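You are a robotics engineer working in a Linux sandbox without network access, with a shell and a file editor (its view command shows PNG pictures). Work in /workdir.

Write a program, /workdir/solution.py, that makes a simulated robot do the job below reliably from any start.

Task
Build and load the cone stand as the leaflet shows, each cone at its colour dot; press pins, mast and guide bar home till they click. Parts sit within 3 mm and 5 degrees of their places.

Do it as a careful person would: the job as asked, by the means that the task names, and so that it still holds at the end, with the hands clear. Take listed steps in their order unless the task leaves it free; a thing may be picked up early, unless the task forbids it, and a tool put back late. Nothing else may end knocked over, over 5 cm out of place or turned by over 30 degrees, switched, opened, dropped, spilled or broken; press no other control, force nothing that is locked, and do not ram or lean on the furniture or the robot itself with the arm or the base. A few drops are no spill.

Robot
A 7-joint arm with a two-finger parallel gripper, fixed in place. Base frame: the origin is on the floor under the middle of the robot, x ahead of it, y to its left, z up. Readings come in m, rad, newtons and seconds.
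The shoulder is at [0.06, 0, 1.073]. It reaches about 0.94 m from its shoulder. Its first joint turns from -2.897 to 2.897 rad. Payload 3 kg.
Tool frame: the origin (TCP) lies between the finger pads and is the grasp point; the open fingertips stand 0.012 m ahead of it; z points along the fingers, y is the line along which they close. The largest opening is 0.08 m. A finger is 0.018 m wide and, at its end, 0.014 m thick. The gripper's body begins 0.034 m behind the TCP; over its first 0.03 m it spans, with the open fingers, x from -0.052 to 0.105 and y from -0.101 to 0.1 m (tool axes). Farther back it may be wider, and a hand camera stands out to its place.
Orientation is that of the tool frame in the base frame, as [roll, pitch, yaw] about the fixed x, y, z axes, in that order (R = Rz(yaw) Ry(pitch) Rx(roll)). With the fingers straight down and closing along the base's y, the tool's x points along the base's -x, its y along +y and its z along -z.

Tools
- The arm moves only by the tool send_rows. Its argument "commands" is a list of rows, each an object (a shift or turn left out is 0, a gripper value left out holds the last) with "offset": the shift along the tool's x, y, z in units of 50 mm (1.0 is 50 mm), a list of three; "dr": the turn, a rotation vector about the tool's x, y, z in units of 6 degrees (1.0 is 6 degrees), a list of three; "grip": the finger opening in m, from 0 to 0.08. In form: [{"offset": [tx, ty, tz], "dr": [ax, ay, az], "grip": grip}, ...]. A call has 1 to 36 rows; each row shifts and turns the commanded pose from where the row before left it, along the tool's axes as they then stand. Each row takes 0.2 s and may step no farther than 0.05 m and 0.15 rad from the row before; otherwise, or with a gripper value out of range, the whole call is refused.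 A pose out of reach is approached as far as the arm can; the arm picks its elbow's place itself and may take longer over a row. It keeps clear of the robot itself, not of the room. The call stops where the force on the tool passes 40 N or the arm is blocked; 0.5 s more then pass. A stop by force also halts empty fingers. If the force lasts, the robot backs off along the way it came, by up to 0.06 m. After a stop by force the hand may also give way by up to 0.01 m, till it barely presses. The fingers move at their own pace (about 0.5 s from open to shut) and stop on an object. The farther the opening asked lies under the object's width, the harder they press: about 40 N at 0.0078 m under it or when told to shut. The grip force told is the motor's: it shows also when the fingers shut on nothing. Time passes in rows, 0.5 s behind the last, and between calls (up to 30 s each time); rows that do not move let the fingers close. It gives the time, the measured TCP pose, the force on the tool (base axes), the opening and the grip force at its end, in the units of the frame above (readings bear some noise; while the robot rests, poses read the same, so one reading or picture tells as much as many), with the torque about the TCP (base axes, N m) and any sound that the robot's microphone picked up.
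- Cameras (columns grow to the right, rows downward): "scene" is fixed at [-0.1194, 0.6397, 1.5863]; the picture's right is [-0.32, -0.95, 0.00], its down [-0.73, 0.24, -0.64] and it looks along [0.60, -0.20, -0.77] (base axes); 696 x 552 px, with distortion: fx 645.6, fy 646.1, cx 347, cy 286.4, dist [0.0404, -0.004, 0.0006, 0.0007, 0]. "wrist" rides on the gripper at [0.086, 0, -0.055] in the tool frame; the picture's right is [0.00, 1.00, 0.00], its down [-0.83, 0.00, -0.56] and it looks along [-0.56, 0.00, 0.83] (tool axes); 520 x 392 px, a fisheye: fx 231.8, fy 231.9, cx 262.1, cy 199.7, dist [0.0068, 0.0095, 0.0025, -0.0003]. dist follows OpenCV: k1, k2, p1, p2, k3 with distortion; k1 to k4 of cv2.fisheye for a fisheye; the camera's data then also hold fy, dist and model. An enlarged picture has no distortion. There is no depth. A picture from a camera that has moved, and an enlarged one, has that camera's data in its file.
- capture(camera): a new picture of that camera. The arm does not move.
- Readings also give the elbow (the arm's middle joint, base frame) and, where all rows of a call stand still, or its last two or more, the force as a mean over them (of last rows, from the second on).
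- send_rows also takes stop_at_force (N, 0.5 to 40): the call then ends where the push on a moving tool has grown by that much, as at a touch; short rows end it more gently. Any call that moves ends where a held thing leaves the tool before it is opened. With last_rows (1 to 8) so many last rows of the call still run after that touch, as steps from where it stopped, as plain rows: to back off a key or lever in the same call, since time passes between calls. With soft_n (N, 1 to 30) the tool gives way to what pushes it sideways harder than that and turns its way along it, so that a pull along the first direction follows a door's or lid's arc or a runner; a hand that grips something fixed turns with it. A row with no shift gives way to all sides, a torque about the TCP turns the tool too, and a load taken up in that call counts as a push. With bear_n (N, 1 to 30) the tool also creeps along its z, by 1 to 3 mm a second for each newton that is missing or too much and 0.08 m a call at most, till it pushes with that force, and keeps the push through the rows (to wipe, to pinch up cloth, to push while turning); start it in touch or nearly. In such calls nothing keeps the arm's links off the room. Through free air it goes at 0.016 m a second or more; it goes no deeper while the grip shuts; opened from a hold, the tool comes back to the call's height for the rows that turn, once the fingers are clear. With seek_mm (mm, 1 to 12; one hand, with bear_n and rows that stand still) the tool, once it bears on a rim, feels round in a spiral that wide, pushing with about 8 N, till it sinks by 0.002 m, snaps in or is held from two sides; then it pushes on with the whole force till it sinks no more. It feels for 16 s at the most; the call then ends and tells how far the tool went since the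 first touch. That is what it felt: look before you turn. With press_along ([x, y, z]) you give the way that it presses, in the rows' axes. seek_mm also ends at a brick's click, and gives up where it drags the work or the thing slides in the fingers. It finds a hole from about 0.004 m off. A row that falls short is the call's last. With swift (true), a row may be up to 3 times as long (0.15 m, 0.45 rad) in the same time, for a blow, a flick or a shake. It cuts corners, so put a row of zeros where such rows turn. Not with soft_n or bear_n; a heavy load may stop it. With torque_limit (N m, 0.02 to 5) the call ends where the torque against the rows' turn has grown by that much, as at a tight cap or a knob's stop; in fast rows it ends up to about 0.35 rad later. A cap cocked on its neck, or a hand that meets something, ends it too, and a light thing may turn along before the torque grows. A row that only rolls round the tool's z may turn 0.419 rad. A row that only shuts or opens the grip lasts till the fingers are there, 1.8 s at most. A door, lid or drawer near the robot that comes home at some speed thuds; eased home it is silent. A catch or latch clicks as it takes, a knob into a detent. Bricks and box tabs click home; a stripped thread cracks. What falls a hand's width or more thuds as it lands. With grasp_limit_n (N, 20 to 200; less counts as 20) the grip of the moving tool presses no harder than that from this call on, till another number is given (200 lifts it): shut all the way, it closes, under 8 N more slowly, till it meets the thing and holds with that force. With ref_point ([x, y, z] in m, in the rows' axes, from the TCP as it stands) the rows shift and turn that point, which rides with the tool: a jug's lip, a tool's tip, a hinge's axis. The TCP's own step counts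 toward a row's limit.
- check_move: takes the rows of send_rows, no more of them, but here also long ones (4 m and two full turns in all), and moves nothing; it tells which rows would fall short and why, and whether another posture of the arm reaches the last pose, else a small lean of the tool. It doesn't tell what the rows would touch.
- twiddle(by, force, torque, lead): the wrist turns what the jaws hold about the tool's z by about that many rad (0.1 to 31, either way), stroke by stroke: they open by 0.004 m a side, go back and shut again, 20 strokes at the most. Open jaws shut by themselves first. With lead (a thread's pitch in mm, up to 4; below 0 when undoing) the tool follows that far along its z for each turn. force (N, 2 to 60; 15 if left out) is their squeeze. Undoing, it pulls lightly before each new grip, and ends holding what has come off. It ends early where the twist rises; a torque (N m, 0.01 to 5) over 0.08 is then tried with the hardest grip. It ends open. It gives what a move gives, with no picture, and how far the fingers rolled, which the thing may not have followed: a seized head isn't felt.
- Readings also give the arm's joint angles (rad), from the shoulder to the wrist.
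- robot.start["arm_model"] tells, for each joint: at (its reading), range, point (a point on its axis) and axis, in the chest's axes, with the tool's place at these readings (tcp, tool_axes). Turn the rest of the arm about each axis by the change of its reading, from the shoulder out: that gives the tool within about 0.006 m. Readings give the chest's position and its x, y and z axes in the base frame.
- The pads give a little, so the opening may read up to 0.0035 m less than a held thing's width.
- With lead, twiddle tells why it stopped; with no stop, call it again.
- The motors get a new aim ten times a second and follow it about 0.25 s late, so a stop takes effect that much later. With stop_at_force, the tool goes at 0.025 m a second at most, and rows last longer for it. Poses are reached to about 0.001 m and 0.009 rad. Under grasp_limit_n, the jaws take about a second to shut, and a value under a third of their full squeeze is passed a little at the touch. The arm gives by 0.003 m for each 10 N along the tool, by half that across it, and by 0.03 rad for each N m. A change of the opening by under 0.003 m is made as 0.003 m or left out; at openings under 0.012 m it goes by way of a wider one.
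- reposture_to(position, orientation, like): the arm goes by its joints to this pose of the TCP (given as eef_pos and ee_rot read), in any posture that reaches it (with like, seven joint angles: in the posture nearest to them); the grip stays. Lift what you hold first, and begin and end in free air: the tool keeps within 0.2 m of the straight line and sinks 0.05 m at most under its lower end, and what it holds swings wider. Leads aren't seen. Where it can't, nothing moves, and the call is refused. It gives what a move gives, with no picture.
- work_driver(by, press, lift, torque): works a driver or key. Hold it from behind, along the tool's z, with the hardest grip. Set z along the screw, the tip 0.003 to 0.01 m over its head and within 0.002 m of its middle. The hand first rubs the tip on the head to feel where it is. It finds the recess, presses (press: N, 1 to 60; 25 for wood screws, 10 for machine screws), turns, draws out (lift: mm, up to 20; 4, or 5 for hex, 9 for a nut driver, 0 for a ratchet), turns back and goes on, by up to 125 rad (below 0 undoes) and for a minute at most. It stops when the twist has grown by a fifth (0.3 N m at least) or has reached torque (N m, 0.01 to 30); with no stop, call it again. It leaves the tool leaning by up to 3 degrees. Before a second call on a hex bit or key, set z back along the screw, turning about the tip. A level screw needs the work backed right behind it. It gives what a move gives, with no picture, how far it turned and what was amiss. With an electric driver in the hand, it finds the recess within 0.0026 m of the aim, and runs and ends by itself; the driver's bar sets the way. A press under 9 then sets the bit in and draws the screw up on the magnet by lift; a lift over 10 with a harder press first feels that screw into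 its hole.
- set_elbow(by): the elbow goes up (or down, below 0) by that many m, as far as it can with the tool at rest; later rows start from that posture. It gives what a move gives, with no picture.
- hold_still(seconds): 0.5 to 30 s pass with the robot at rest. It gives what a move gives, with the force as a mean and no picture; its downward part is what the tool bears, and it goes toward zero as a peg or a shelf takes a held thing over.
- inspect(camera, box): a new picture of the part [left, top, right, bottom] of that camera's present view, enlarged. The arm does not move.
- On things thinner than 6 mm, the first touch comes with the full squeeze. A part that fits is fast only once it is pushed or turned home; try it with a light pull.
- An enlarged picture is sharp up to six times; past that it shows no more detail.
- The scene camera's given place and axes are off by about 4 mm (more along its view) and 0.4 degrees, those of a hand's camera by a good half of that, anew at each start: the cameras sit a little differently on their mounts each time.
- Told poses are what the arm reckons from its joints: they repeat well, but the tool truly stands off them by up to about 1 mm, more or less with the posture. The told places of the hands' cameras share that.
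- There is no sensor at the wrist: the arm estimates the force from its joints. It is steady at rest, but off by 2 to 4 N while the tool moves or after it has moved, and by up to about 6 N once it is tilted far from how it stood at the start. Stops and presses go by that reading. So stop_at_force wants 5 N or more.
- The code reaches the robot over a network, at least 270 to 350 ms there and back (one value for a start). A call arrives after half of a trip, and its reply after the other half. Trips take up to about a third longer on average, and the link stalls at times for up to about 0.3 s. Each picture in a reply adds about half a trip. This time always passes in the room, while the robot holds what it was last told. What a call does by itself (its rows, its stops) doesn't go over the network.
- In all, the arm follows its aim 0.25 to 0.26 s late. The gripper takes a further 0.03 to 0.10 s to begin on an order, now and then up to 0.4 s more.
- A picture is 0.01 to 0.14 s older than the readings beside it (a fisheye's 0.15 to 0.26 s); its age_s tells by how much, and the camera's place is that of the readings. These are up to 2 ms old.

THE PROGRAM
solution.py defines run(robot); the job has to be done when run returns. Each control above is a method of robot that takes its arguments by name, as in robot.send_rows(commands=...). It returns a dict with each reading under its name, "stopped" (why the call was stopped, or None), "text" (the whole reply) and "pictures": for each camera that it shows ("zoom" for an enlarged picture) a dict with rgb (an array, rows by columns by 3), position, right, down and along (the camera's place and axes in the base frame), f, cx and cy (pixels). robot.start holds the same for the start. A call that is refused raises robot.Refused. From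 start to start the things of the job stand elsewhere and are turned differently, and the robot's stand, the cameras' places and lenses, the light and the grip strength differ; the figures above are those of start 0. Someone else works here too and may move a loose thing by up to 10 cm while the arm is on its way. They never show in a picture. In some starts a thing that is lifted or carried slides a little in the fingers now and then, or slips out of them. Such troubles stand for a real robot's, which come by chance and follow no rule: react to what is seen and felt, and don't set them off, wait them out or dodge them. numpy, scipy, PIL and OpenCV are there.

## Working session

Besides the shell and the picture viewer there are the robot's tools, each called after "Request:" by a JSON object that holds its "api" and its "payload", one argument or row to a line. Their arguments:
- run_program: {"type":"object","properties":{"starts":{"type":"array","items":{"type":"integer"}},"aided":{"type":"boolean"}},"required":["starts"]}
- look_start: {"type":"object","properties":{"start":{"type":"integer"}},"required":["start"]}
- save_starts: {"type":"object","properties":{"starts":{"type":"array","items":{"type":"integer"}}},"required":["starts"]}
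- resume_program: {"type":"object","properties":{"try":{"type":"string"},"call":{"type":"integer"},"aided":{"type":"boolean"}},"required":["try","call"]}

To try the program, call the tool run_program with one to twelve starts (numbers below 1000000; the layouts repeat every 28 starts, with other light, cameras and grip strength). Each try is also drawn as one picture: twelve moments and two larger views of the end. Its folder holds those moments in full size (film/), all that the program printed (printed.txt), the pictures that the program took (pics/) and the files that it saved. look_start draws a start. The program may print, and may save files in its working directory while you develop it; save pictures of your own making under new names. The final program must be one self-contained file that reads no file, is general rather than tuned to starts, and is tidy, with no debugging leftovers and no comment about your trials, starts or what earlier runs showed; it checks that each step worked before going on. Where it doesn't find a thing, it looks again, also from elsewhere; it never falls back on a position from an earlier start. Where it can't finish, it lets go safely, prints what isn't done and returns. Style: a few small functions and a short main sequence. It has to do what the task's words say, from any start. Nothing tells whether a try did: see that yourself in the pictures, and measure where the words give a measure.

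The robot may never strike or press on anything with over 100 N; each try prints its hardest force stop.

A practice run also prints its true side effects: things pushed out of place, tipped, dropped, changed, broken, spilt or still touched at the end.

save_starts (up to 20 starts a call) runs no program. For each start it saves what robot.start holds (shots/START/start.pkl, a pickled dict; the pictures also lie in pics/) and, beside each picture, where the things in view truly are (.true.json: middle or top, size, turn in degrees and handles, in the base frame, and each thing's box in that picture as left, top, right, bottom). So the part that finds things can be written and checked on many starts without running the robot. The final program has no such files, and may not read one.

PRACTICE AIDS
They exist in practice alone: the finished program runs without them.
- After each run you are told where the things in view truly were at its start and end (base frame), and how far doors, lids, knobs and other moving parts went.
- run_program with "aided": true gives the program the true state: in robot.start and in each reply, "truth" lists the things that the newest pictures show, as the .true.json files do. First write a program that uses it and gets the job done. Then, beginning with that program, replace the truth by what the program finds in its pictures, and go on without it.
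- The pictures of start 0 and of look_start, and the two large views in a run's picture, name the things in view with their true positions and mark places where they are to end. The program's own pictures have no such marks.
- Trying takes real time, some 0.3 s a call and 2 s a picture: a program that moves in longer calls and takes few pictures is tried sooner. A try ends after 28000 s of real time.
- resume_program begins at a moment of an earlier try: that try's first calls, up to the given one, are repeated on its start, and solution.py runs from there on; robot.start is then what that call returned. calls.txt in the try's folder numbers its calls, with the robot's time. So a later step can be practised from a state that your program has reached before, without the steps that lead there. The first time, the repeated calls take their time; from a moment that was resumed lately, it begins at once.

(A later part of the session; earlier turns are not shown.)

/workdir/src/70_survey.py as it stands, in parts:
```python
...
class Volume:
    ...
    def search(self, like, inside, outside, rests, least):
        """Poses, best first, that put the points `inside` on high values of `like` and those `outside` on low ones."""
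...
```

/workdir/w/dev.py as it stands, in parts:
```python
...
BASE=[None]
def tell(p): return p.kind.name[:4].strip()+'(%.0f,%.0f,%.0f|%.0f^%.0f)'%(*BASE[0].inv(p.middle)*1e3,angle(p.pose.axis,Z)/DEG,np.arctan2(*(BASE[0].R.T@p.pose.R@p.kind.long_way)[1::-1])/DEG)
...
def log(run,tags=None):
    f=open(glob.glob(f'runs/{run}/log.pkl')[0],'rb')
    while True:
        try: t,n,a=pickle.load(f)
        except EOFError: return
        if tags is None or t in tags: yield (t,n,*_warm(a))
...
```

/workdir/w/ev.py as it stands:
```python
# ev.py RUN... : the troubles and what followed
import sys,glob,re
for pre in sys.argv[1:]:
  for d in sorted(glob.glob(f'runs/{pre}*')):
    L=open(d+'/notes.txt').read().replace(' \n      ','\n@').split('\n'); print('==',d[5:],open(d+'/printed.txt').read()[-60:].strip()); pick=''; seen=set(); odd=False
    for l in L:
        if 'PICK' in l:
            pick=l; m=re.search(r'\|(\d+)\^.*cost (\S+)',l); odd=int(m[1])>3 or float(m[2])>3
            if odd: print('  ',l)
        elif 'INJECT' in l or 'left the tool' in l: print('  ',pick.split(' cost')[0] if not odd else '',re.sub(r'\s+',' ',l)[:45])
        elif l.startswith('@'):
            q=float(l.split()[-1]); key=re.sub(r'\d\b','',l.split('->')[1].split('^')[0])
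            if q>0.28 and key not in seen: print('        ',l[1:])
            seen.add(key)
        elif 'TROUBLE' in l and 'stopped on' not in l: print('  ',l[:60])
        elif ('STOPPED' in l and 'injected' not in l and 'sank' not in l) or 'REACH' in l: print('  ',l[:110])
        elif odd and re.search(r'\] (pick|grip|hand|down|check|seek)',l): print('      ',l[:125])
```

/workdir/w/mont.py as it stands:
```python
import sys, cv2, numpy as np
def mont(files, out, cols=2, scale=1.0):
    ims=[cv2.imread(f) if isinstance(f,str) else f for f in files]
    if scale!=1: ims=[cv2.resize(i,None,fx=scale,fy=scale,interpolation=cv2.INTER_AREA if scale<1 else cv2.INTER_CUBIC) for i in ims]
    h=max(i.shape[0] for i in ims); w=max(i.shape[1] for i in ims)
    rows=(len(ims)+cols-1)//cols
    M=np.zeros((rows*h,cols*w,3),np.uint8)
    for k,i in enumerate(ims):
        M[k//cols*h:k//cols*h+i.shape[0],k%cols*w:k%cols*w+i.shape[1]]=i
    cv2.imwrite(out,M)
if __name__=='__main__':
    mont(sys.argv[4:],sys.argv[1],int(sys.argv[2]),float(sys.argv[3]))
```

```bash
cd /workdir; for s in 39 38 40; do echo == $s; grep -n -E "PICK|hand|down|STOPPED|TROUBLE|INJECT|seek" runs/017_start$s/notes.txt | grep -B6 -A1 -m3 "does not go in" | cut -c1-260 | head -24; done
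```

```text
== 39
47:[164] hand q 0.74 0.74 [ 0.7 -0.4 -0.5] [ 0.4 -0.3 -0.5] [-0.1 -0.2  0. ] 0.0078 30.9
48:[167] down 23.5 of 0.0 [-0.5 -0.2] [-0.1, 0.7, 2.9] False 105 1
49:[169] hand q 0.74 0.74 [ 0.2  0.  -0.1] [ 0.4  0.  -0.1] [-0.   0.2 -0. ] 0.0078 30.7
50:[174] down 22.9 of 0.0 [ 0.1 -0.4] [1.2, 1.0, 0.8] False 105 1
51:[176] hand q 0.73 0.73 [ 0.1 -0.  -0.1] [ 0.9 -0.3 -0.1] [ 0.2  0.6 -0. ] 0.0078 30.7
52:[181] down 23.6 of 0.0 [-0.4 -0.3] [0.1, 1.1, 0.1] False 105 0
53:[181] TROUBLE it does not go in
59:[229] PICK pin(-135,-102,21|0^-3) cost 0.80 rise 0 117 0
62:[236] hand q 0.74 0.74 [ 0.7 -0.4 -0.3] [ 0.7 -0.6 -0.3] [ 0.1 -0.   0. ] 0.0082 31.2
63:[241] down 22.8 of 0.0 [-0.1  0.4] [1.4, 1.4, 2.5] False 105 1
64:[243] hand q 0.74 0.74 [ 0.3  0.  -0.1] [ 1.2  0.2 -0.1] [-0.1  0.7  0. ] 0.0082 30.8
65:[246] down 23.4 of 0.0 [-0.3  0. ] [1.3, 0.8, 0.8] False 105 0
66:[248] hand q 0.72 0.72 [ 0.1 -0.  -0. ] [ 0.9 -0.1 -0. ] [0.  0.6 0. ] 0.0082 30.8
67:[253] down 23.5 of 0.0 [-0.2 -0.5] [0.2, 1.3, 2.2] False 105 1
68:[253] TROUBLE it does not go in
74:[303] PICK pin(4,-0,16|69^179) cost 2.08 rise 10 179 11
== 38
28:[123] hand q 0.76 0.76 [ 0.3 -0.3 -0.1] [ 0.7 -0.2 -0.1] [-0.   0.3 -0. ] 0.0078 42.0
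29:[125] down 22.7 of 0.0 [-0.   0.2] [-1.0, -0.6, 1.7] False 105 1
30:[127] hand q 0.75 0.75 [ 0.1 -0.  -0. ] [ 0.1 -0.  -0. ] [-0.  0. -0.] 0.0078 42.1
31:[130] down 22.7 of 0.0 [-0.1  0.4] [-0.7, 0.5, 1.5] False 105 1
32:[132] hand q 0.75 0.75 [ 0.1  0.  -0.1] [ 0.2 -0.  -0.1] [ 0.   0.1 -0. ] 0.0078 41.6
33:[135] down 23.2 of 0.0 [-0.8  0.2] [-0.6, -0.8, 0.7] False 105 1
34:[135] TROUBLE it does not go in
40:[183] PICK pin(-35,-101,20|0^-7) cost 0.80 rise 0 98 0
== 40
38:[110] hand q 0.70 0.70 [ 0.7  0.1 -0.3] [ 1.   0.2 -0.3] [-0.1  0.2  0. ] 0.0077 34.9
39:[112] down 23.5 of 0.0 [-0.3 -0.3] [-0.6, -0.5, 1.8] False 90 1
40:[114] hand q 0.69 0.69 [ 0.2 -0.  -0.2] [ 0.6  0.1 -0.2] [-0.   0.3  0. ] 0.0077 34.9
41:[116] down 23.2 of 0.0 [-0.3  0.2] [-0.8, 0.9, 1.8] False 90 0
42:[118] hand q 0.65 0.65 [ 0.3 -0.  -0.2] [ 0.9  0.  -0.2] [-0.   0.4 -0. ] 0.0077 35.2
43:[121] down 23.6 of 0.0 [-1.5  1.5] [-2.8, 0.2, 2.9] False 90 0
44:[121] TROUBLE it does not go in
50:[169] PICK pin(65,26,4|88^45) cost 2.12 rise 11 -135 12
```

```bash
cd /workdir && sed -n 160,184p runs/017_start39/calls.txt | cut -c1-330; ls runs/017_start39 runs/017_start39/pics | head -20
```

```text
160 301.0 s send_rows
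161 303.8 s send_rows
162 305.6 s send_rows
163 309.2 s send_rows
164 309.6 s inspect
165 311.1 s send_rows
166 312.4 s send_rows
167 313.8 s send_rows
168 316.0 s send_rows
169 316.3 s inspect
170 317.8 s send_rows
171 319.1 s send_rows
172 320.4 s send_rows
173 321.7 s send_rows
174 323.1 s send_rows
175 325.3 s send_rows
176 325.7 s inspect
177 327.2 s send_rows
178 328.5 s send_rows
179 329.8 s send_rows
180 331.0 s send_rows
181 332.4 s send_rows
182 335.7 s send_rows
183 338.1 s send_rows
184 339.8 s send_rows
runs/017_start39:
calls.txt
film
film.png
log.pkl
notes.txt
pics
printed.txt
solution.py

runs/017_start39/pics:
000_scene.json
000_scene.png
000_wrist.json
000_wrist.png
002_wrist.json
002_wrist.png
004_zoom.json
004_zoom.png
006_wrist.json
```

```bash
cd /workdir && cat > /tmp/a.py <<'E'
exec(open('w/dev.py').read())
for t,n,name,q,p,r,w,f,ts in log('017_start39',['q']):
    if 160<=n<=182: print(n,name,np.array(p)*1e3,np.round(r,3),round(ts,1))
E
python /tmp/a.py
```

```text
160 send_rows [173.5 512.5 866.4] [-3.138 -0.007 -1.701] 301.0
161 send_rows [173.  512.2 824.9] [-3.138 -0.007 -1.701] 303.8
162 send_rows [173.  512.2 825. ] [-3.138 -0.007 -1.701] 305.6
163 send_rows [368.5 459.9 866.8] [ 3.138 -0.012 -2.091] 309.2
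165 send_rows [368.  461.3 854.9] [ 3.138 -0.014 -2.091] 311.1
166 send_rows [368.  461.2 854.8] [ 3.138 -0.012 -2.091] 312.4
167 send_rows [368.  461.2 854.8] [ 3.138 -0.014 -2.091] 313.8
168 send_rows [368.2 461.  866.1] [-3.136 -0.012 -2.098] 316.0
170 send_rows [368.3 460.9 854.8] [ 3.141 -0.007 -2.098] 317.8
171 send_rows [368.3 460.9 854.6] [-3.14  -0.017 -2.098] 319.1
172 send_rows [368.6 461.3 854.5] [ 3.14  -0.014 -2.098] 320.4
173 send_rows [368.4 461.4 854.5] [ 3.14  -0.014 -2.098] 321.7
174 send_rows [368.3 461.4 854.2] [ 3.14  -0.019 -2.098] 323.1
175 send_rows [367.4 461.5 865.9] [ 3.138 -0.005 -2.098] 325.3
177 send_rows [368.7 461.2 854.7] [ 3.138  0.004 -2.098] 327.2
178 send_rows [368.3 461.7 854.7] [ 3.14  -0.004 -2.1  ] 328.5
179 send_rows [367.5 461.6 854.7] [ 3.136  0.005 -2.091] 329.8
180 send_rows [367.9 461.8 854.7] [ 3.133 -0.002 -2.098] 331.0
181 send_rows [367.8 461.2 854.6] [ 3.131  0.    -2.098] 332.4
182 send_rows [172.8 513.3 860.2] [ 3.142 -0.012 -1.705] 335.7
```

```bash
cd /workdir && cat > solution.py <<'E'
def run(robot):
    print(robot.start["text"][:700])
    r = robot.send_rows(commands=[{"offset":[0,0,0.5]},{"offset":[0,0,0]}], stop_at_force=8)
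    print(r["text"][:900])
    r = robot.send_rows(commands=[{"offset":[0,0,0.3]},{"offset":[0,0,0]}], stop_at_force=8)
    print(r["text"][:900])
    robot.capture(camera="wrist")
    robot.capture(camera="scene")
E
```

```text
(no output)
```

Request:
{"api": "resume_program", "payload": {
  "try": "017_start39",
  "call": 166
}}

```text
start 39: the program ran to its end; ended at 316 s after 4 calls; force stops 0; side effects: stand pin is still touched; picture: runs/018_start39/film.png
truly, at the start (base frame, m): felt pad middle [0.597, 0.414, 0.76], turned -45.0 degrees; cone holder middle [0.353, 0.333, 0.769], turned -103.0 degrees; overlock cone middle [0.04, 0.718, 0.804], turned -145.0 degrees; felt pad middle [0.662, 0.349, 0.76], turned -45.0 degrees; cone holder middle [0.403, 0.304, 0.769], turned -45.0 degrees; overlock cone middle [0.252, 0.721, 0.804], turned 98.0 degrees; felt pad middle [0.534, 0.35, 0.76], turned -45.0 degrees; cone holder middle [0.445, 0.241, 0.769], turned -45.0 degrees; overlock cone middle [0.116, 0.594, 0.804], turned -103.0 degrees; felt pad middle [0.599, 0.285, 0.76], turned -45.0 degrees; cone holder middle [0.509, 0.164, 0.769], turned -22.0 degrees; overlock cone middle [0.094, 0.791, 0.804], turned 144.0 degrees; spool pin middle [0.173, 0.513, 0.791], turned -45.0 degrees; spool pin middle [0.209, 0.477, 0.791], turned -45.0 degrees; spool pin middle [0.244, 0.442, 0.791], turned -45.0 degrees; spool pin middle [0.279, 0.407, 0.791], turned -45.0 degrees
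truly, at the end (base frame, m): felt pad middle [0.597, 0.414, 0.76], turned -45.0 degrees; cone holder middle [0.353, 0.333, 0.769], turned -103.0 degrees; overlock cone middle [0.04, 0.718, 0.804], turned -145.0 degrees; felt pad middle [0.662, 0.349, 0.76], turned -45.0 degrees; cone holder middle [0.403, 0.304, 0.769], turned -45.0 degrees; overlock cone middle [0.252, 0.721, 0.804], turned 98.0 degrees; felt pad middle [0.534, 0.35, 0.76], turned -45.0 degrees; cone holder middle [0.445, 0.241, 0.769], turned -45.0 degrees; overlock cone middle [0.116, 0.594, 0.804], turned -103.0 degrees; felt pad middle [0.599, 0.285, 0.76], turned -45.0 degrees; cone holder middle [0.509, 0.164, 0.769], turned -22.0 degrees; overlock cone middle [0.094, 0.791, 0.804], turned 144.0 degrees; spool pin middle [0.368, 0.461, 0.821], turned -69.0 degrees; spool pin middle [0.312, 0.517, 0.799], turned -56.0 degrees; spool pin middle [0.343, 0.486, 0.787], turned -26.0 degrees; spool pin middle [0.257, 0.572, 0.798], turned -20.0 degrees
time_s: 312.4
eef_pos: [0.368, 0.4611, 0.8548]
ee_rot: [3.138, -0.012, -2.091]
ft_force: [0.0, 0.3, 3.9]
torque: [-0.09, -0.08, 0.03]
gripper_width: 0.0078
gripper_force: 30.9
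joint angles: [1.126, 0.368, -0.14, 2.196, 0.093, 0.595, -0.134]
elbow: [0.152, 0.1659, 1.338]
joints allow a turn about the tool's z of: [2.793, -4.189]
chest position: [-0.0002, 0.0002, 1.073]
chest axes: [[1.0, 0.0, 0.0], [0.0, 1.0, 0.0], [0.0, 0.0, 1.0]]
time_s: 313.8
eef_pos: [0.368, 0.4611, 0.8548]
ee_rot: [3.138, -0.014, -2.091]
ft_force: [-0.1, 0.7, 2.9]
torque: [-0.12, 0.03, 0.01]
gripper_width: 0.0078
gripper_force: 30.8
joint angles: [1.122, 0.368, -0.138, 2.196, 0.093, 0.597, -0.134]
elbow: [0.153, 0.1661, 1.338]
joints allow a turn about the tool's z of: [2.793, -4.189]
chest position: [-0.0002, 0.0002, 1.073]
chest axes: [[1.0, 0.0, 0.0], [0.0, 1.0, 0.0], [0.0, 0.0, 1.0]]
stopped in row 1: the force on the tool changed by as much as was asked; the commanded pose now lies on the row's line, as far along as the tool got
time_s: 315.1
eef_pos: [0.3681, 0.4611, 0.8546]
ee_rot: [3.138, -0.014, -2.091]
ft_force: [0.3, 0.9, 1.0]
torque: [-0.03, 0.08, 0.11]
gripper_width: 0.0078
gripper_force: 30.7
joint angles: [1.121, 0.368, -0.136, 2.196, 0.091, 0.597, -0.134]
elbow: [0.153, 0.1661, 1.338]
joints allow a turn about the tool's z of: [2.793, -4.189]
chest position: [-0.0002, 0.0002, 1.073]
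chest axes: [[1.0, 0.0, 0.0], [0.0, 1.0, 0.0], [0.0, 0.0, 1.0]]
stopped in row 1: the force on the tool changed by as much as was asked; the commanded pose now lies on the row's line, as far along as the tool got
```

```bash
cd /workdir && cat > /tmp/s.py <<'E'
import glob,re
for d in sorted(glob.glob('runs/01[0-7]*')):
    try: L=open(d+'/notes.txt').read().split('\n')
    except Exception: continue
    n=0; out=[]; pick=''; gripped=False
    for l in L:
        if 'PICK' in l: n+=1; pick=l.split('PICK')[1].split('(')[0].strip(); gripped=False
        elif re.search(r'\] grip',l): gripped=True
        elif 'left the tool' in l and gripped: out.append(f'{pick}#{n}')
        elif 'slipped from' in l: out.append(f'{pick}#{n}s')
        elif 'INJECT' in l: out.append(f'(inj#{n})')
    print(d[5:],n,'picks',*out)
E
python /tmp/s.py
```

```text
010_start28 0 picks #0
012_start31 0 picks #0 #0 #0s
012_start56 0 picks #0
013_start28 0 picks
014_start31 0 picks
014_start56 0 picks
016_start28 0 picks #0 #0
016_start29 0 picks #0
016_start30 0 picks #0 #0
016_start32 0 picks #0
016_start34 0 picks #0 #0
016_start35 0 picks #0
017_start33 6 picks (inj#3) (inj#5) (inj#6)
017_start36 27 picks felt#6 (inj#11) (inj#12) (inj#13) (inj#14) (inj#16)
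017_start38 7 picks (inj#1) (inj#2) (inj#5) (inj#6) (inj#7)
017_start39 10 picks (inj#1) (inj#4) (inj#7)
017_start40 17 picks (inj#3) (inj#17)
017_start41 29 picks (inj#9) (inj#12) (inj#13) (inj#18) (inj#22)
```

```bash
cd /workdir && for d in runs/012_start31 runs/012_start56 runs/016_start*; do echo == $d; grep -n -B4 "left the tool" $d/notes.txt | cut -c1-110 | grep -v -E "^--" | head -14; done
```

```text
== runs/012_start31
38-[75] press 13.0 [ 0.9  1.  -4.2] [-2.9, -2.9, 15.6] True
39-[79] check q 0.74 [-0.2  1.3  0.7] 0.3707
40-[79] CHOOSE felt pad [235.5  38.6 -16.1] cost 0.68 rise 0 75 0
41-[81] pick q 0.67 [-1.4  0.6  2.5] 0.6436
42:[84]   STOPPED stopped in row 4: the held thing left the tool; the commanded pose is now the measured one
45-[88] down 31.7 of 31.2 [-0. -0.] [-0.4 -0.2] [0.3, 1.4, 0.1] False 119
46-[91] check q 0.70 [ 0.1 -0.7  2.2] 0.1348
47-[91] CHOOSE felt pad [327.3  38.5 -16. ] cost 0.68 rise 0 75 0
48-[93] pick q 0.68 [-0.9  0.9  2.4] 0.53
49:[96]   STOPPED stopped in row 4: the held thing left the tool; the commanded pose is now the measured one
== runs/012_start56
46-[90] down 30.8 of 30.9 [ 0.1 -0.1] [ 0.6 -0.6] [0.8, -1.9, 3.1] False 120
47-[93] check q 0.70 [ 0.6 -0.7  2. ] 0.1604
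48-[93] CHOOSE felt pad [327.8  38.8 -16.1] cost 0.68 rise 0 75 0
49-[95] pick q 0.68 [-1.  -0.6  2.1] 0.3018
50:[98]   STOPPED stopped in row 4: the held thing left the tool; the commanded pose is now the measured one
== runs/016_start28
41-[85] press [ 0.1  0.7 -0.2] [ 0.1 -0.2 -0.1] [0.8, -1.4, 10.9] True
42-[89] check q 0.73 [-0.1  1.   0.1] [-0.4  0.1 57.3]
43-[89] CHOOSE felt pad [327.4  38.4 -15. ] cost 0.68 rise 0 60 0
44-[91] pick q 0.70 [-0.4  1.  -0.2] 0.1367
45:[94]   STOPPED stopped in row 3: the held thing left the tool; the commanded pose is now the measured one
46-[94] grip 0.0452 3.2
47:[95]   STOPPED stopped in row 3: the held thing left the tool; the commanded pose is now the measured one
== runs/016_start29
23-[55] check q 0.72 [-0.3  0.6  0.3] [ 0.5  0.1 57.3]
24-[55] CHOOSE pin [ -34.5 -101.9  -22.1] cost 0.01 rise 0 120 0
25-[57] pick q 0.69 [-0.7  0.3  0.4] 0.7398
26-[60] grip 0.0081 29.5
27:[61]   STOPPED stopped in row 5: the held thing left the tool; the commanded pose is now the measured one
== runs/016_start30
42-[93] press [0.  0.4 0.1] [ 0.2 -0.2 -0.3] [-0.8, -3.9, 8.5] True
43-[97] check q 0.75 [0.1 0.8 0.4] [-0.1  0.  57.3]
44-[97] CHOOSE felt pad [328.4  38.8 -15. ] cost 0.68 rise 0 60 0
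45-[99] pick q 0.73 [-1.2 -0.4  0.6] 0.2284
46:[102]   STOPPED stopped in row 3: the held thing left the tool; the commanded pose is now the measured one
55-[124] down 29.9 of 30.5 [-0.2 -0.7] [-0.2 -0.1] [-1.6, -1.4, 1.2] False 120 0
56-[127] check q 0.73 [ 0.  -0.3 -0.1] [ 0.1 -0.2 57.3]
57-[127] CHOOSE felt pad [328.8 129.  -15. ] cost 0.68 rise 0 60 0
58-[129] pick q 0.66 [-1.7 -0.8  0.5] 0.1971
59:[132]   STOPPED stopped in row 2: the held thing left the tool; the commanded pose is now the measured one
== runs/016_start32
21-[49] check q 0.71 [0.1 0.8 0.1] [-0.  -0.  57.3]
22-[49] CHOOSE pin [ -34.2 -101.7  -22.1] cost 0.00 rise 0 120 0
23-[51] pick q 0.72 [-0.4  0.5  0.3] 0.7837
24-[54] grip 0.0081 36.0
25:[55]   STOPPED stopped in row 11: the held thing left the tool; the commanded pose is now the measured one
== runs/016_start34
83-[188] check q 0.47 [0.1 0.2 0.1] [ 0.2  0.  57.3]
84-[188] CHOOSE holder [166.5 -94.  -22. ] cost 0.11 rise 0 75 0
85-[190] pick q 0.67 [-0.4 -0.2  0.5] 0.179
86-[193] grip 0.032 38.0
87:[194]   STOPPED stopped in row 5: the held thing left the tool; the commanded pose is now the measured one
133-[303] check q 0.59 [0.1 0.  0. ] [ 0.1  0.1 57.3]
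134-[303] CHOOSE guide bar [219.2 -80.4 -22.5] cost 0.59 rise 0 0 0
135-[306] pick q 0.40 [ 2.2 -0.5  0.1] 0.3107
136-[309] grip 0.0152 38.4
137:[310]   STOPPED stopped in row 4: the held thing left the tool; the commanded pose is now the measured one
== runs/016_start35
106-[239] check q 0.66 [ 0.1 -0.7 -0.1] [-0.1  0.5 57.3]
107-[239] CHOOSE red cone [-378.6   36.6  -22. ] cost 0.21 rise 0 120 10
108-[241] pick q 0.68 [ 0.6 -1.6  0.4] 0.3818
109-[244] grip 0.0449 35.2
110:[245]   STOPPED stopped in row 12: the held thing left the tool; the commanded pose is now the measured on
```

```bash
cd /workdir && python w/ev.py 017_start36 017_start41 017_start33 | cut -c1-150 | head -120
```

```text
== 017_start36 done
   [106] PICK felt(327,38,-11|0^100) [112] STOPPED stopped in row 8: the held thin
         felt(327,38,-11|0^100) -> felt(307,38,-10|17^100) 0.71
   [187] PICK felt(307,38,-10|17^-175) cost 1.42 rise 0 5 7
       [189] pick q 0.66 [ 0.5  0.1 -0.9] 0.2823
       [192] grip 0.0479 3.7 [-0.8  0.3  0.4]
       [195] hand q 0.62 0.62 [ 0.9  0.1 -0.3] [ 1.  -0.1 -0.3] [ 0.9  0.6 -0. ] 0.0479 3.2
       [198] down 65.6 of 30.9 [-0.8  0.3] [-0.6, 0.6, -0.8] False -165 10
       [200] hand q 0.69 0.69 [ 0.1 -0.1 -0.6] [ 0.2  0.  -0.6] [-0.7  0.6  0. ] 0.0479 3.2
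       [202] down 38.6 of 30.9 [-0.1  0. ] [-1.9, 0.2, -1.4] False 60 9
       [205] check q 0.70 [ 0.4 -0.2 -0.4] [-0.1  0.  57.3]
   [218] PICK hold(88,-95,-2|0^-154) [223] INJECT 8 of 13
         hold(88,-95,-2|0^-154) -> hold(76,-87,-6|99^111) 0.63
         hold(565,250,16|90^60) -> hold(565,252,20|31^90) 0.35
   [282] PICK hold(202,-44,-2|0^-8) [287] INJECT 11 of 16
         hold(5,-10,16|90^-30) -> hold(1,-6,28|0^6) 0.69
   [346] PICK hold(1,-6,28|0^6) [351] INJECT 8 of 16
         hold(1,-6,28|0^6) -> hold(-17,-2,28|0^-71) 0.64
         hold(565,250,16|90^60) -> hold(561,248,22|150^-101) 0.29
   [410] PICK hold(-17,-2,28|0^-58) [415] INJECT 9 of 12
         hold(-39,0,28|0^-98) -> hold(-39,0,28|0^-160) 0.57
         hold(565,250,16|90^60) -> hold(566,254,19|31^89) 0.37
   [474] PICK hold(431,-115,-17|98^-11) cost 5.51 rise 3 -11 48
       [477] pick q 0.57 [-1.5 -0.   3.5] 2.2283
       [480] grip 0.0314 28.8 [ 0.  -0.   0.6]
       [483] hand q 0.62 0.62 [-2.   0.1  1.1] [-1.2  0.   0.1] [0.1 2.7 0. ] 0.0314 28.7
       [486] down 23.7 of 23.7 [ 0.3 -0. ] [-2.2, -0.3, -0.5] False 150 53
       [489] check q 0.55 [-0.5  0.  -0.5] [ 0.2  0.1 57.3]
   [489] PICK hold(76,-86,-7|98^110) cost 3.06 rise 10 108 15
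       [491] pick q 0.51 [-0.5 -0.4  0. ] 0.6489
       [494] grip 0.0319 28.8 [-0.1 -0.5  0.7]
    [494] INJECT 5 of 33
         hold(105,-70,-2|0^0) -> hold(103,-69,-12|92^125) 0.32
         hold(105,-65,-5|90^120) -> hold(106,-67,-6|97^128) 0.63
         hold(565,250,16|90^60) -> hold(559,251,21|31^89) 0.36
   [551] PICK hold(106,-67,-6|97^128) cost 6.43 rise 10 130 15
       [553] pick q 0.49 [ 0.1 -0.1 -0.8] 0.5885
       [556] grip 0.035 29.3 [0.  0.2 0.2]
       [560] hand q 0.41 0.41 [-0.5  0.3 -0.3] [-0.5  0.1 -0.7] [-2.9  2.  -0.2] 0.035 29.1
       [565] check q 0.44 [-5.3 -4.   1.1] [  3.6 -56.8  -6.5]
   [565] PICK hold(96,-104,-5|97^-86) cost 3.59 rise 2 96 6
       [567] pick q 0.60 [-0.1 -0.7 -1.9] 1.5134
       [570] grip 0.0304 28.8 [0.1 0.3 0.4]
       [572] hand q 0.49 0.49 [ 0.9  0.5 -1.3] [ 1.   0.4 -1.8] [-1.5 -1.2  0. ] 0.0304 28.6
       [577] check q 0.55 [-2.5 -1.9 -0.5] [ -0.2 -56.8  -7.4]
   [577] PICK hold(77,-102,-7|97^-90) cost 2.40 rise 8 89 10
       [579] pick q 0.62 [ 0.3 -0.  -0.2] 0.3902
       [582] grip 0.031 28.3 [ 0.  -0.5  0.4]
       [584] hand q 0.53 0.53 [-0.1 -0.4 -0.1] [-0.1 -0.  -0.3] [ 4.4 -0.5 -0. ] 0.031 29.1
       [589] check q 0.55 [-1.1 -2.5 -0.4] [ -0.2 -56.8  -7.3]
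   [589] PICK hold(79,-102,-7|97^-90) cost 6.54 rise 14 -92 49
       [594] pick q 0.55 [-0.1  1.1  2.5] 2.3694
       [597] grip 0.0268 28.6 [-0.2 -0.3  1.5]
       [601] hand q 0.43 0.53 [ 1.5 -0.   1.6] [ 1.6 -1.1  1.5] [4.2 0.3 0.6] 0.0268 29.0
       [603] down 1.3 of 0.0 [4.5 0.5] [0.1, -3.4, 0.0] False 180 50
       [606] check q 0.43 [-1.2 -0.7 -0.2] [ 0.3  0.1 57.3]
== 017_start41 done
   [98] TROUBLE it does not go in
         pin(-134,-102,21|0^135) -> pin(-135,-101,21|0^87) 0.69
         pin(601,131,-33|75^-166) -> pin(598,135,-32|80^-171) 0.30
   [213] PICK felt(235,128,-11|0^122) [218] INJECT 10 of 29
         felt(205,100,-28|0^-0) -> felt(204,99,-18|0^-0) 0.78
   [263] PICK mast(166,129,83|0^155) cost 5.16 rise 0 -180 30
       [266] pick q 0.51 [-1.8  0.5  0.4] 0.4441
       [269] grip 0.008 36.4 [ 0.2 -0.5  0.9]
       [272] hand q 0.78 0.78 [ 3.2 -0.2 -1.6] [ 0.9 -0.1 -0.3] [-0.  -0.8  0. ] 0.008 35.9
       [277] check q 0.54 [-0.  -0.5  1.5] [ -0.  -57.3   0.9]
   [277] PICK felt(204,99,-18|0^80) [283] STOPPED stopped in row 4: the held thin
   [291] PICK hold(92,-93,-2|0^0) [296] INJECT 5 of 16
         hold(100,-65,-5|90^100) -> hold(101,-64,-6|98^95) 0.62
   [355] PICK hold(269,-61,-2|0^-1) [360] INJECT 10 of 20
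         hold(50,-95,-12|0^-0) -> hold(52,-91,-6|99^66) 0.62
   [434] PICK hold(406,69,-7|19^-3) cost 1.17 rise 0 56 17
       [436] pick q 0.55 [-1.5  0.2  1.5] 0.926
       [439] grip 0.0322 36.1 [ 0.  -0.3  0.3]
       [441] hand q 0.67 0.67 [-0.1 -0.  -0.3] [-0.1 -0.  -0.3] [ 0. -0.  0.] 0.0322 35.7
       [443] down 8.5 of 7.8 [-0.4 -0.2] [1.7, -0.4, -0.6] False 75 11
       [446] check q 0.51 [-0.2 -0.4  0.7] [-0.1 -0.4 57.3]
   [446] PICK hold(101,-64,-6|98^95) cost 8.68 rise 13 80 29
       [448] pick q 0.45 [5.5 1.1 2.3] 3.9102
       [451] grip 0.0291 36.2 [-0.4  0.1  0.3]
       [455] hand q 0.47 0.50 [ 2.1 -1.3  1.7] [ 1.9 -2.8  1.5] [-5.1  0.7 -0.4] 0.0291 36.0
       [460] check q 0.50 [-5.4  3.6  1.2] [-36.3 -43.8  -7. ]
   [460] PICK hold(136,-118,-5|97^-130) cost 9.03 rise 9 -142 45
       [462] pick q 0.65 [ 0.4  0.7 -0.9] 1.2753
       [465] grip 0.0314 35.8 [-0.3 -0.8 -0.5]
       [469] hand q 0.36 0.36 [-0.3 -0.2  0.2] [-1.2 -0.4  1.3] [ 0.9 -3.2  0. ] 0.0314 35.7
       [474] down 49.2 of 25.4 [-0.5 -0.1] [1.3, 0.5, 0.9] False 150 49
       [476] hand q 0.49 0.49 [1.6 0.2 2.1] [2.2 0.6 1.4] [-1.3  2.  -0. ] 0.0314 35.5
       [478] down 46.0 of 21.9 [ 0.3 -0.2] [0.2, 0.8, 1.0] False 150 51
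       [482] hand q 0.34 0.57 [ 0.6  1.1 -3.7] [ 0.2 -0.9 -3.4] [ 6.5 -1.1  0.5] 0.0314 35.4
       [488] seek stopped in row 2: it sank and bears again, or is held from two sides; the commanded pose is now the measured one
       [488] down 0.2 of 29.1 [2.1 0.6] [1.3, 1.7, 1.5] False -135 50
       [491] check q 0.49 [-0.9 -1.  -0.3] [ 0.2  0.2 57.3]
   [491] PICK hold(52,-91,-6|98^67) cost 9.41 rise 13 64 41
       [495] pick q 0.47 [-0.3  0.2  0.6] 0.875
       [498] grip 0.0342 36.2 [ 1.2 -0.9  0.7]
    [498] INJECT 2 of 36
         hold(100,-110,-5|90^70) -> hold(100,-109,-6|98^76) 0.66
   [555] PICK hold(100,-109,-6|98^76) cost 9.20 rise 11 74 41
       [557] pick q 0.46 [-0.4 -0.2 -0.6] 0.3479
       [560] grip 0.035 34.9 [0.3 0.7 1.2]
       [564] hand q 0.44 0.47 [ 4.1 -0.6  3.8] [ 2.3 -0.6  6.1] [ -0.5 -15.2   0. ] 0.0344 32.6
       [568] hand q 0.38 0.51 [-6.5 -0.1 -2.6] [-3.5  0.5 -6.4] [-3.8 14.1 -0.8] 0.0344 32.9
       [572] hand q 0.45 0.61 [3.9 0.9 3.9] [2.3 1.2 5.9] [ -2.1 -14.9   0.2] 0.0344 32.0
   [572] TROUBLE it keeps turning in the fingers
         hold(100,-109,-6|98^76) -> hold(98,-107,-6|98^73) 0.65
   [634] PICK hold(98,-107,-6|98^73) cost 9.20 rise 11 71 41
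       [636] pick q 0.46 [-0.3  0.1 -0.2] 0.3436
       [639] grip 0.0358 36.0 [-0.3  0.1  0.1]
       [644] hand q 0.46 0.46 [-1.2 -0.2 -0.4] [-1.3  0.3 -0.3] [-4.9 -0.7 -0. ] 0.0358 36.3
       [649] down 31.6 of 31.7 [-0.3 -0.1] [2.7, 2.8, 1.1] False 180 59
       [652] check q 0.47 [-0.6 -0.4  0.8] [ 0.2  0.2 57.3]
   [667] PICK purp(-352,15,33|0^-0) [674] INJECT 6 of 16
         purp(-352,15,33|0^-0) -> purp(-353,15,33|0^122) 0.60
   [778] PICK mast(-200,-41,-13|89^-90) cost 4.82 rise 6 -90 59
       [781] pick q 0.61 [-0.   0.8  1. ] 1.0528
       [784] grip 0.0074 35.8 [ 0.1  0.3 -0.4]
       [788] hand q 0.46 0.46 [-4.1 -0.1  3. ] [-0.5  0.2  0.9] [-0.1  1.2  0. ] 0.0074 35.8
       [791] down 1.6 of 0.0 [-0.1  0.5] [1.4, 1.6, -0.5] False 180 31
```

```bash
cd /workdir && python w/ev.py 017_start33 017_start38 017_start39 017_start40 | cut -c1-150 | grep -v -E "^       \[" | head -90
```

```text
== 017_start33 s in sight and within reach; the arm was stopped on its way
   [54] PICK pin(-134,-102,20|0^168) [59] INJECT 3 of 13
         pin(-134,-102,20|0^168) -> pin(-135,-101,21|0^-91) 0.70
   [120] PICK pin(-84,-102,20|1^165) [125] INJECT 6 of 13
         pin(73,-75,-19|93^34) -> pin(73,-78,-20|91^39) 0.47
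         pin(72,-52,7|66^-166) -> pin(65,-45,-1|89^0) 0.39
   [170] TROUBLE none is in sight and within reach
         pin(68,-52,9|115^12) -> pin(90,-45,-0|91^-179) 0.42
   [208] TROUBLE none is in sight and within reach
   [246] TROUBLE none is in sight and within reach
         pin(74,-78,-20|91^-141) -> pin(73,-76,-18|89^-141) 0.48
         pin(68,-51,11|116^11) -> pin(90,-45,-0|89^-180) 0.42
   [284] PICK hold(63,-107,-2|0^-178) [289] INJECT 4 of 14
== 017_start38 n sight and within reach; none is in sight and within reach
   [18] PICK pin(16,-102,21|0^139) [23] INJECT 5 of 12
         pin(-76,-85,-12|87^-180) -> pin(-76,-85,-18|89^-179) 0.32
   [66] PICK pin(-134,-101,21|0^-106) [71] INJECT 5 of 10
         pin(-117,-33,1|88^-105) -> pin(-119,-35,4|90^-98) 0.64
         pin(-96,-21,-60|144^37) -> pin(-102,-28,-38|32^-135) 0.30
   [135] TROUBLE it does not go in
         pin(-34,-101,21|0^112) -> pin(-35,-101,20|0^-7) 0.69
         pin(-70,-44,1|88^-1) -> pin(-77,-45,-1|91^0) 0.46
         pin(-40,-45,4|87^-2) -> pin(-76,-45,-1|89^1) 0.48
   [213] PICK pin(-84,-102,21|0^130) [218] INJECT 4 of 10
         pin(-119,-35,4|90^-98) -> pin(-122,-35,4|90^-111) 0.64
   [275] PICK pin(-122,-35,4|90^-111) cost 5.26 rise 3 69 30
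    [280] INJECT 3 of 34
         pin(-15,-51,-2|117^-114) -> pin(-13,-51,-1|65^70) 0.56
   [325] PICK pin(-122,-34,4|90^-111) cost 5.39 rise 5 69 30
    [330] INJECT 6 of 34
         pin(-122,-34,4|90^-111) -> pin(-116,-44,-8|75^91) 0.29
         pin(-67,-56,-17|98^-164) -> pin(-70,-58,-18|90^19) 0.50
         pin(-83,-52,10|112^11) -> pin(-56,-45,-1|90^179) 0.42
   [375] TROUBLE none is in sight and within reach
         pin(-76,-85,-18|89^-179) -> pin(-76,-82,-17|90^180) 0.47
         pin(-56,-45,-1|90^179) -> pin(-69,-58,-18|90^18) 0.50
         pin(-76,-70,-50|123^12) -> pin(-82,-74,-43|58^-169) 0.31
         pin(-45,-87,-10|89^-180) -> pin(-76,-83,-10|100^3) 0.45
   [437] TROUBLE none is in sight and within reach
== 017_start39 n sight and within reach; none is in sight and within reach
   [18] PICK pin(16,-101,20|0^153) [23] INJECT 10 of 12
         pin(-117,0,27|0^0) -> pin(-117,1,38|1^95) 0.77
         pin(-108,2,2|14^-180) -> pin(-117,-0,2|1^66) 0.34
   [105] PICK pin(-35,-102,20|0^124) [110] INJECT 9 of 11
         pin(0,-1,15|121^9) -> pin(4,-0,16|111^-1) 0.59
         pin(16,13,-11|47^-149) -> pin(4,-0,16|69^179) 0.63
   [181] TROUBLE it does not go in
         pin(-134,-102,20|0^158) -> pin(-135,-102,21|0^-3) 0.67
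         pin(-2,-7,16|66^-179) -> pin(4,1,16|69^180) 0.62
   [253] TROUBLE it does not go in
         pin(-149,-54,-21|91^143) -> pin(-151,-55,-20|91^-40) 0.53
         pin(98,-40,-9|90^-180) -> pin(114,-42,-7|81^-176) 0.36
   [303] PICK pin(4,-0,16|69^179) cost 2.08 rise 10 179 11
    [308] INJECT 5 of 36
         pin(4,-0,16|69^179) -> pin(18,-3,4|90^169) 0.64
   [355] PICK pin(18,-3,4|90^169) cost 2.73 rise 12 -11 20
   [371] PICK pin(239,-21,-18|89^-1) cost 5.33 rise 13 -1 39
   [401] TROUBLE none is in sight and within reach
         pin(-150,-54,-19|86^-37) -> pin(-150,-55,-19|93^-40) 0.53
   [439] TROUBLE none is in sight and within reach
         pin(-149,-52,-58|144^-27) -> pin(-127,-74,-20|91^142) 0.36
   [479] TROUBLE none is in sight and within reach
   [519] TROUBLE none is in sight and within reach
   [559] TROUBLE none is in sight and within reach
== 017_start40 n sight and within reach; none is in sight and within reach
   [55] PICK pin(-84,-102,21|0^-82) [60] INJECT 8 of 12
         pin(65,27,1|91^38) -> pin(65,26,4|88^45) 0.60
   [121] TROUBLE it does not go in
         pin(-136,-63,-1|88^97) -> pin(-137,-62,1|96^-85) 0.56
         pin(-147,-18,-71|29^-72) -> pin(-145,-26,-33|9^33) 0.31
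   [169] PICK pin(65,26,4|88^45) cost 2.12 rise 11 -135 12
   [183] PICK pin(200,-100,-18|90^-90) cost 6.03 rise 13 90 30
   [229] PICK pin(-137,-62,1|96^-85) cost 1.62 rise 7 95 6
   [245] PICK pin(-220,-79,-18|90^-90) cost 2.88 rise 10 90 0
   [259] PICK pin(-220,-79,-18|90^-90) cost 2.88 rise 10 90 0
   [273] PICK pin(-220,-81,-18|93^-90) cost 4.48 rise 10 90 3
   [287] PICK pin(-220,-79,-18|89^-90) cost 2.88 rise 10 90 1
   [301] PICK pin(-220,-81,-18|93^-90) cost 4.50 rise 11 90 3
   [315] PICK pin(-220,-80,-18|90^-90) cost 2.89 rise 10 90 0
   [329] PICK pin(-220,-78,-18|90^-90) cost 2.88 rise 10 90 0
   [343] PICK pin(-220,-78,-17|89^-90) cost 2.46 rise 9 90 1
    [348] INJECT 5 of 6
         pin(-220,-78,-17|89^-90) -> pin(-221,-78,-19|89^-90) 0.49
         pin(-220,-80,-18|90^-90) -> pin(-221,-78,-20|89^-90) 0.48
         pin(-220,-77,-21|93^92) -> pin(-221,-78,-19|90^-90) 0.49
   [391] TROUBLE none is in sight and within reach
         pin(-221,-78,-19|90^-90) -> pin(-221,-78,-20|90^-90) 0.49
   [429] TROUBLE none is in sight and within reach
```

```bash
cd /workdir && cat > /tmp/a.py <<'E'
exec(open('w/dev.py').read())
S=[x for x in log('017_start38',['survey','close'])]
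print([(t,n) for t,n,*_ in S])
BASE[0]=S[0][3]
t,n,guesses,close=[x for x in S if x[0]=='close'][-1]
print([tell(g) for g in guesses])
ims=[]
for g,vs in list(zip(guesses,close))[:2]:
    ims+=[v.rgb[...,::-1].copy() for v in vs]
mont(ims,'w/a.png',4,0.75)
E
python /tmp/a.py
```

```text
[('survey', 18), ('survey', 36), ('close', 66), ('survey', 86), ('close', 116), ('survey', 153), ('close', 183), ('survey', 233), ('close', 275), ('survey', 295), ('close', 325), ('survey', 345), ('close', 375), ('survey', 389), ('close', 437)]
['pin(-76,-85,-18|89^-179)', 'pin(-89,-106,-56|90^0)', 'pin(-56,-45,-1|90^179)', 'pin(-75,-82,-19|94^177)', 'pin(-60,-55,-12|107^-164)', 'pin(-76,-70,-50|123^12)', 'pin(-45,-87,-10|89^-180)']
```

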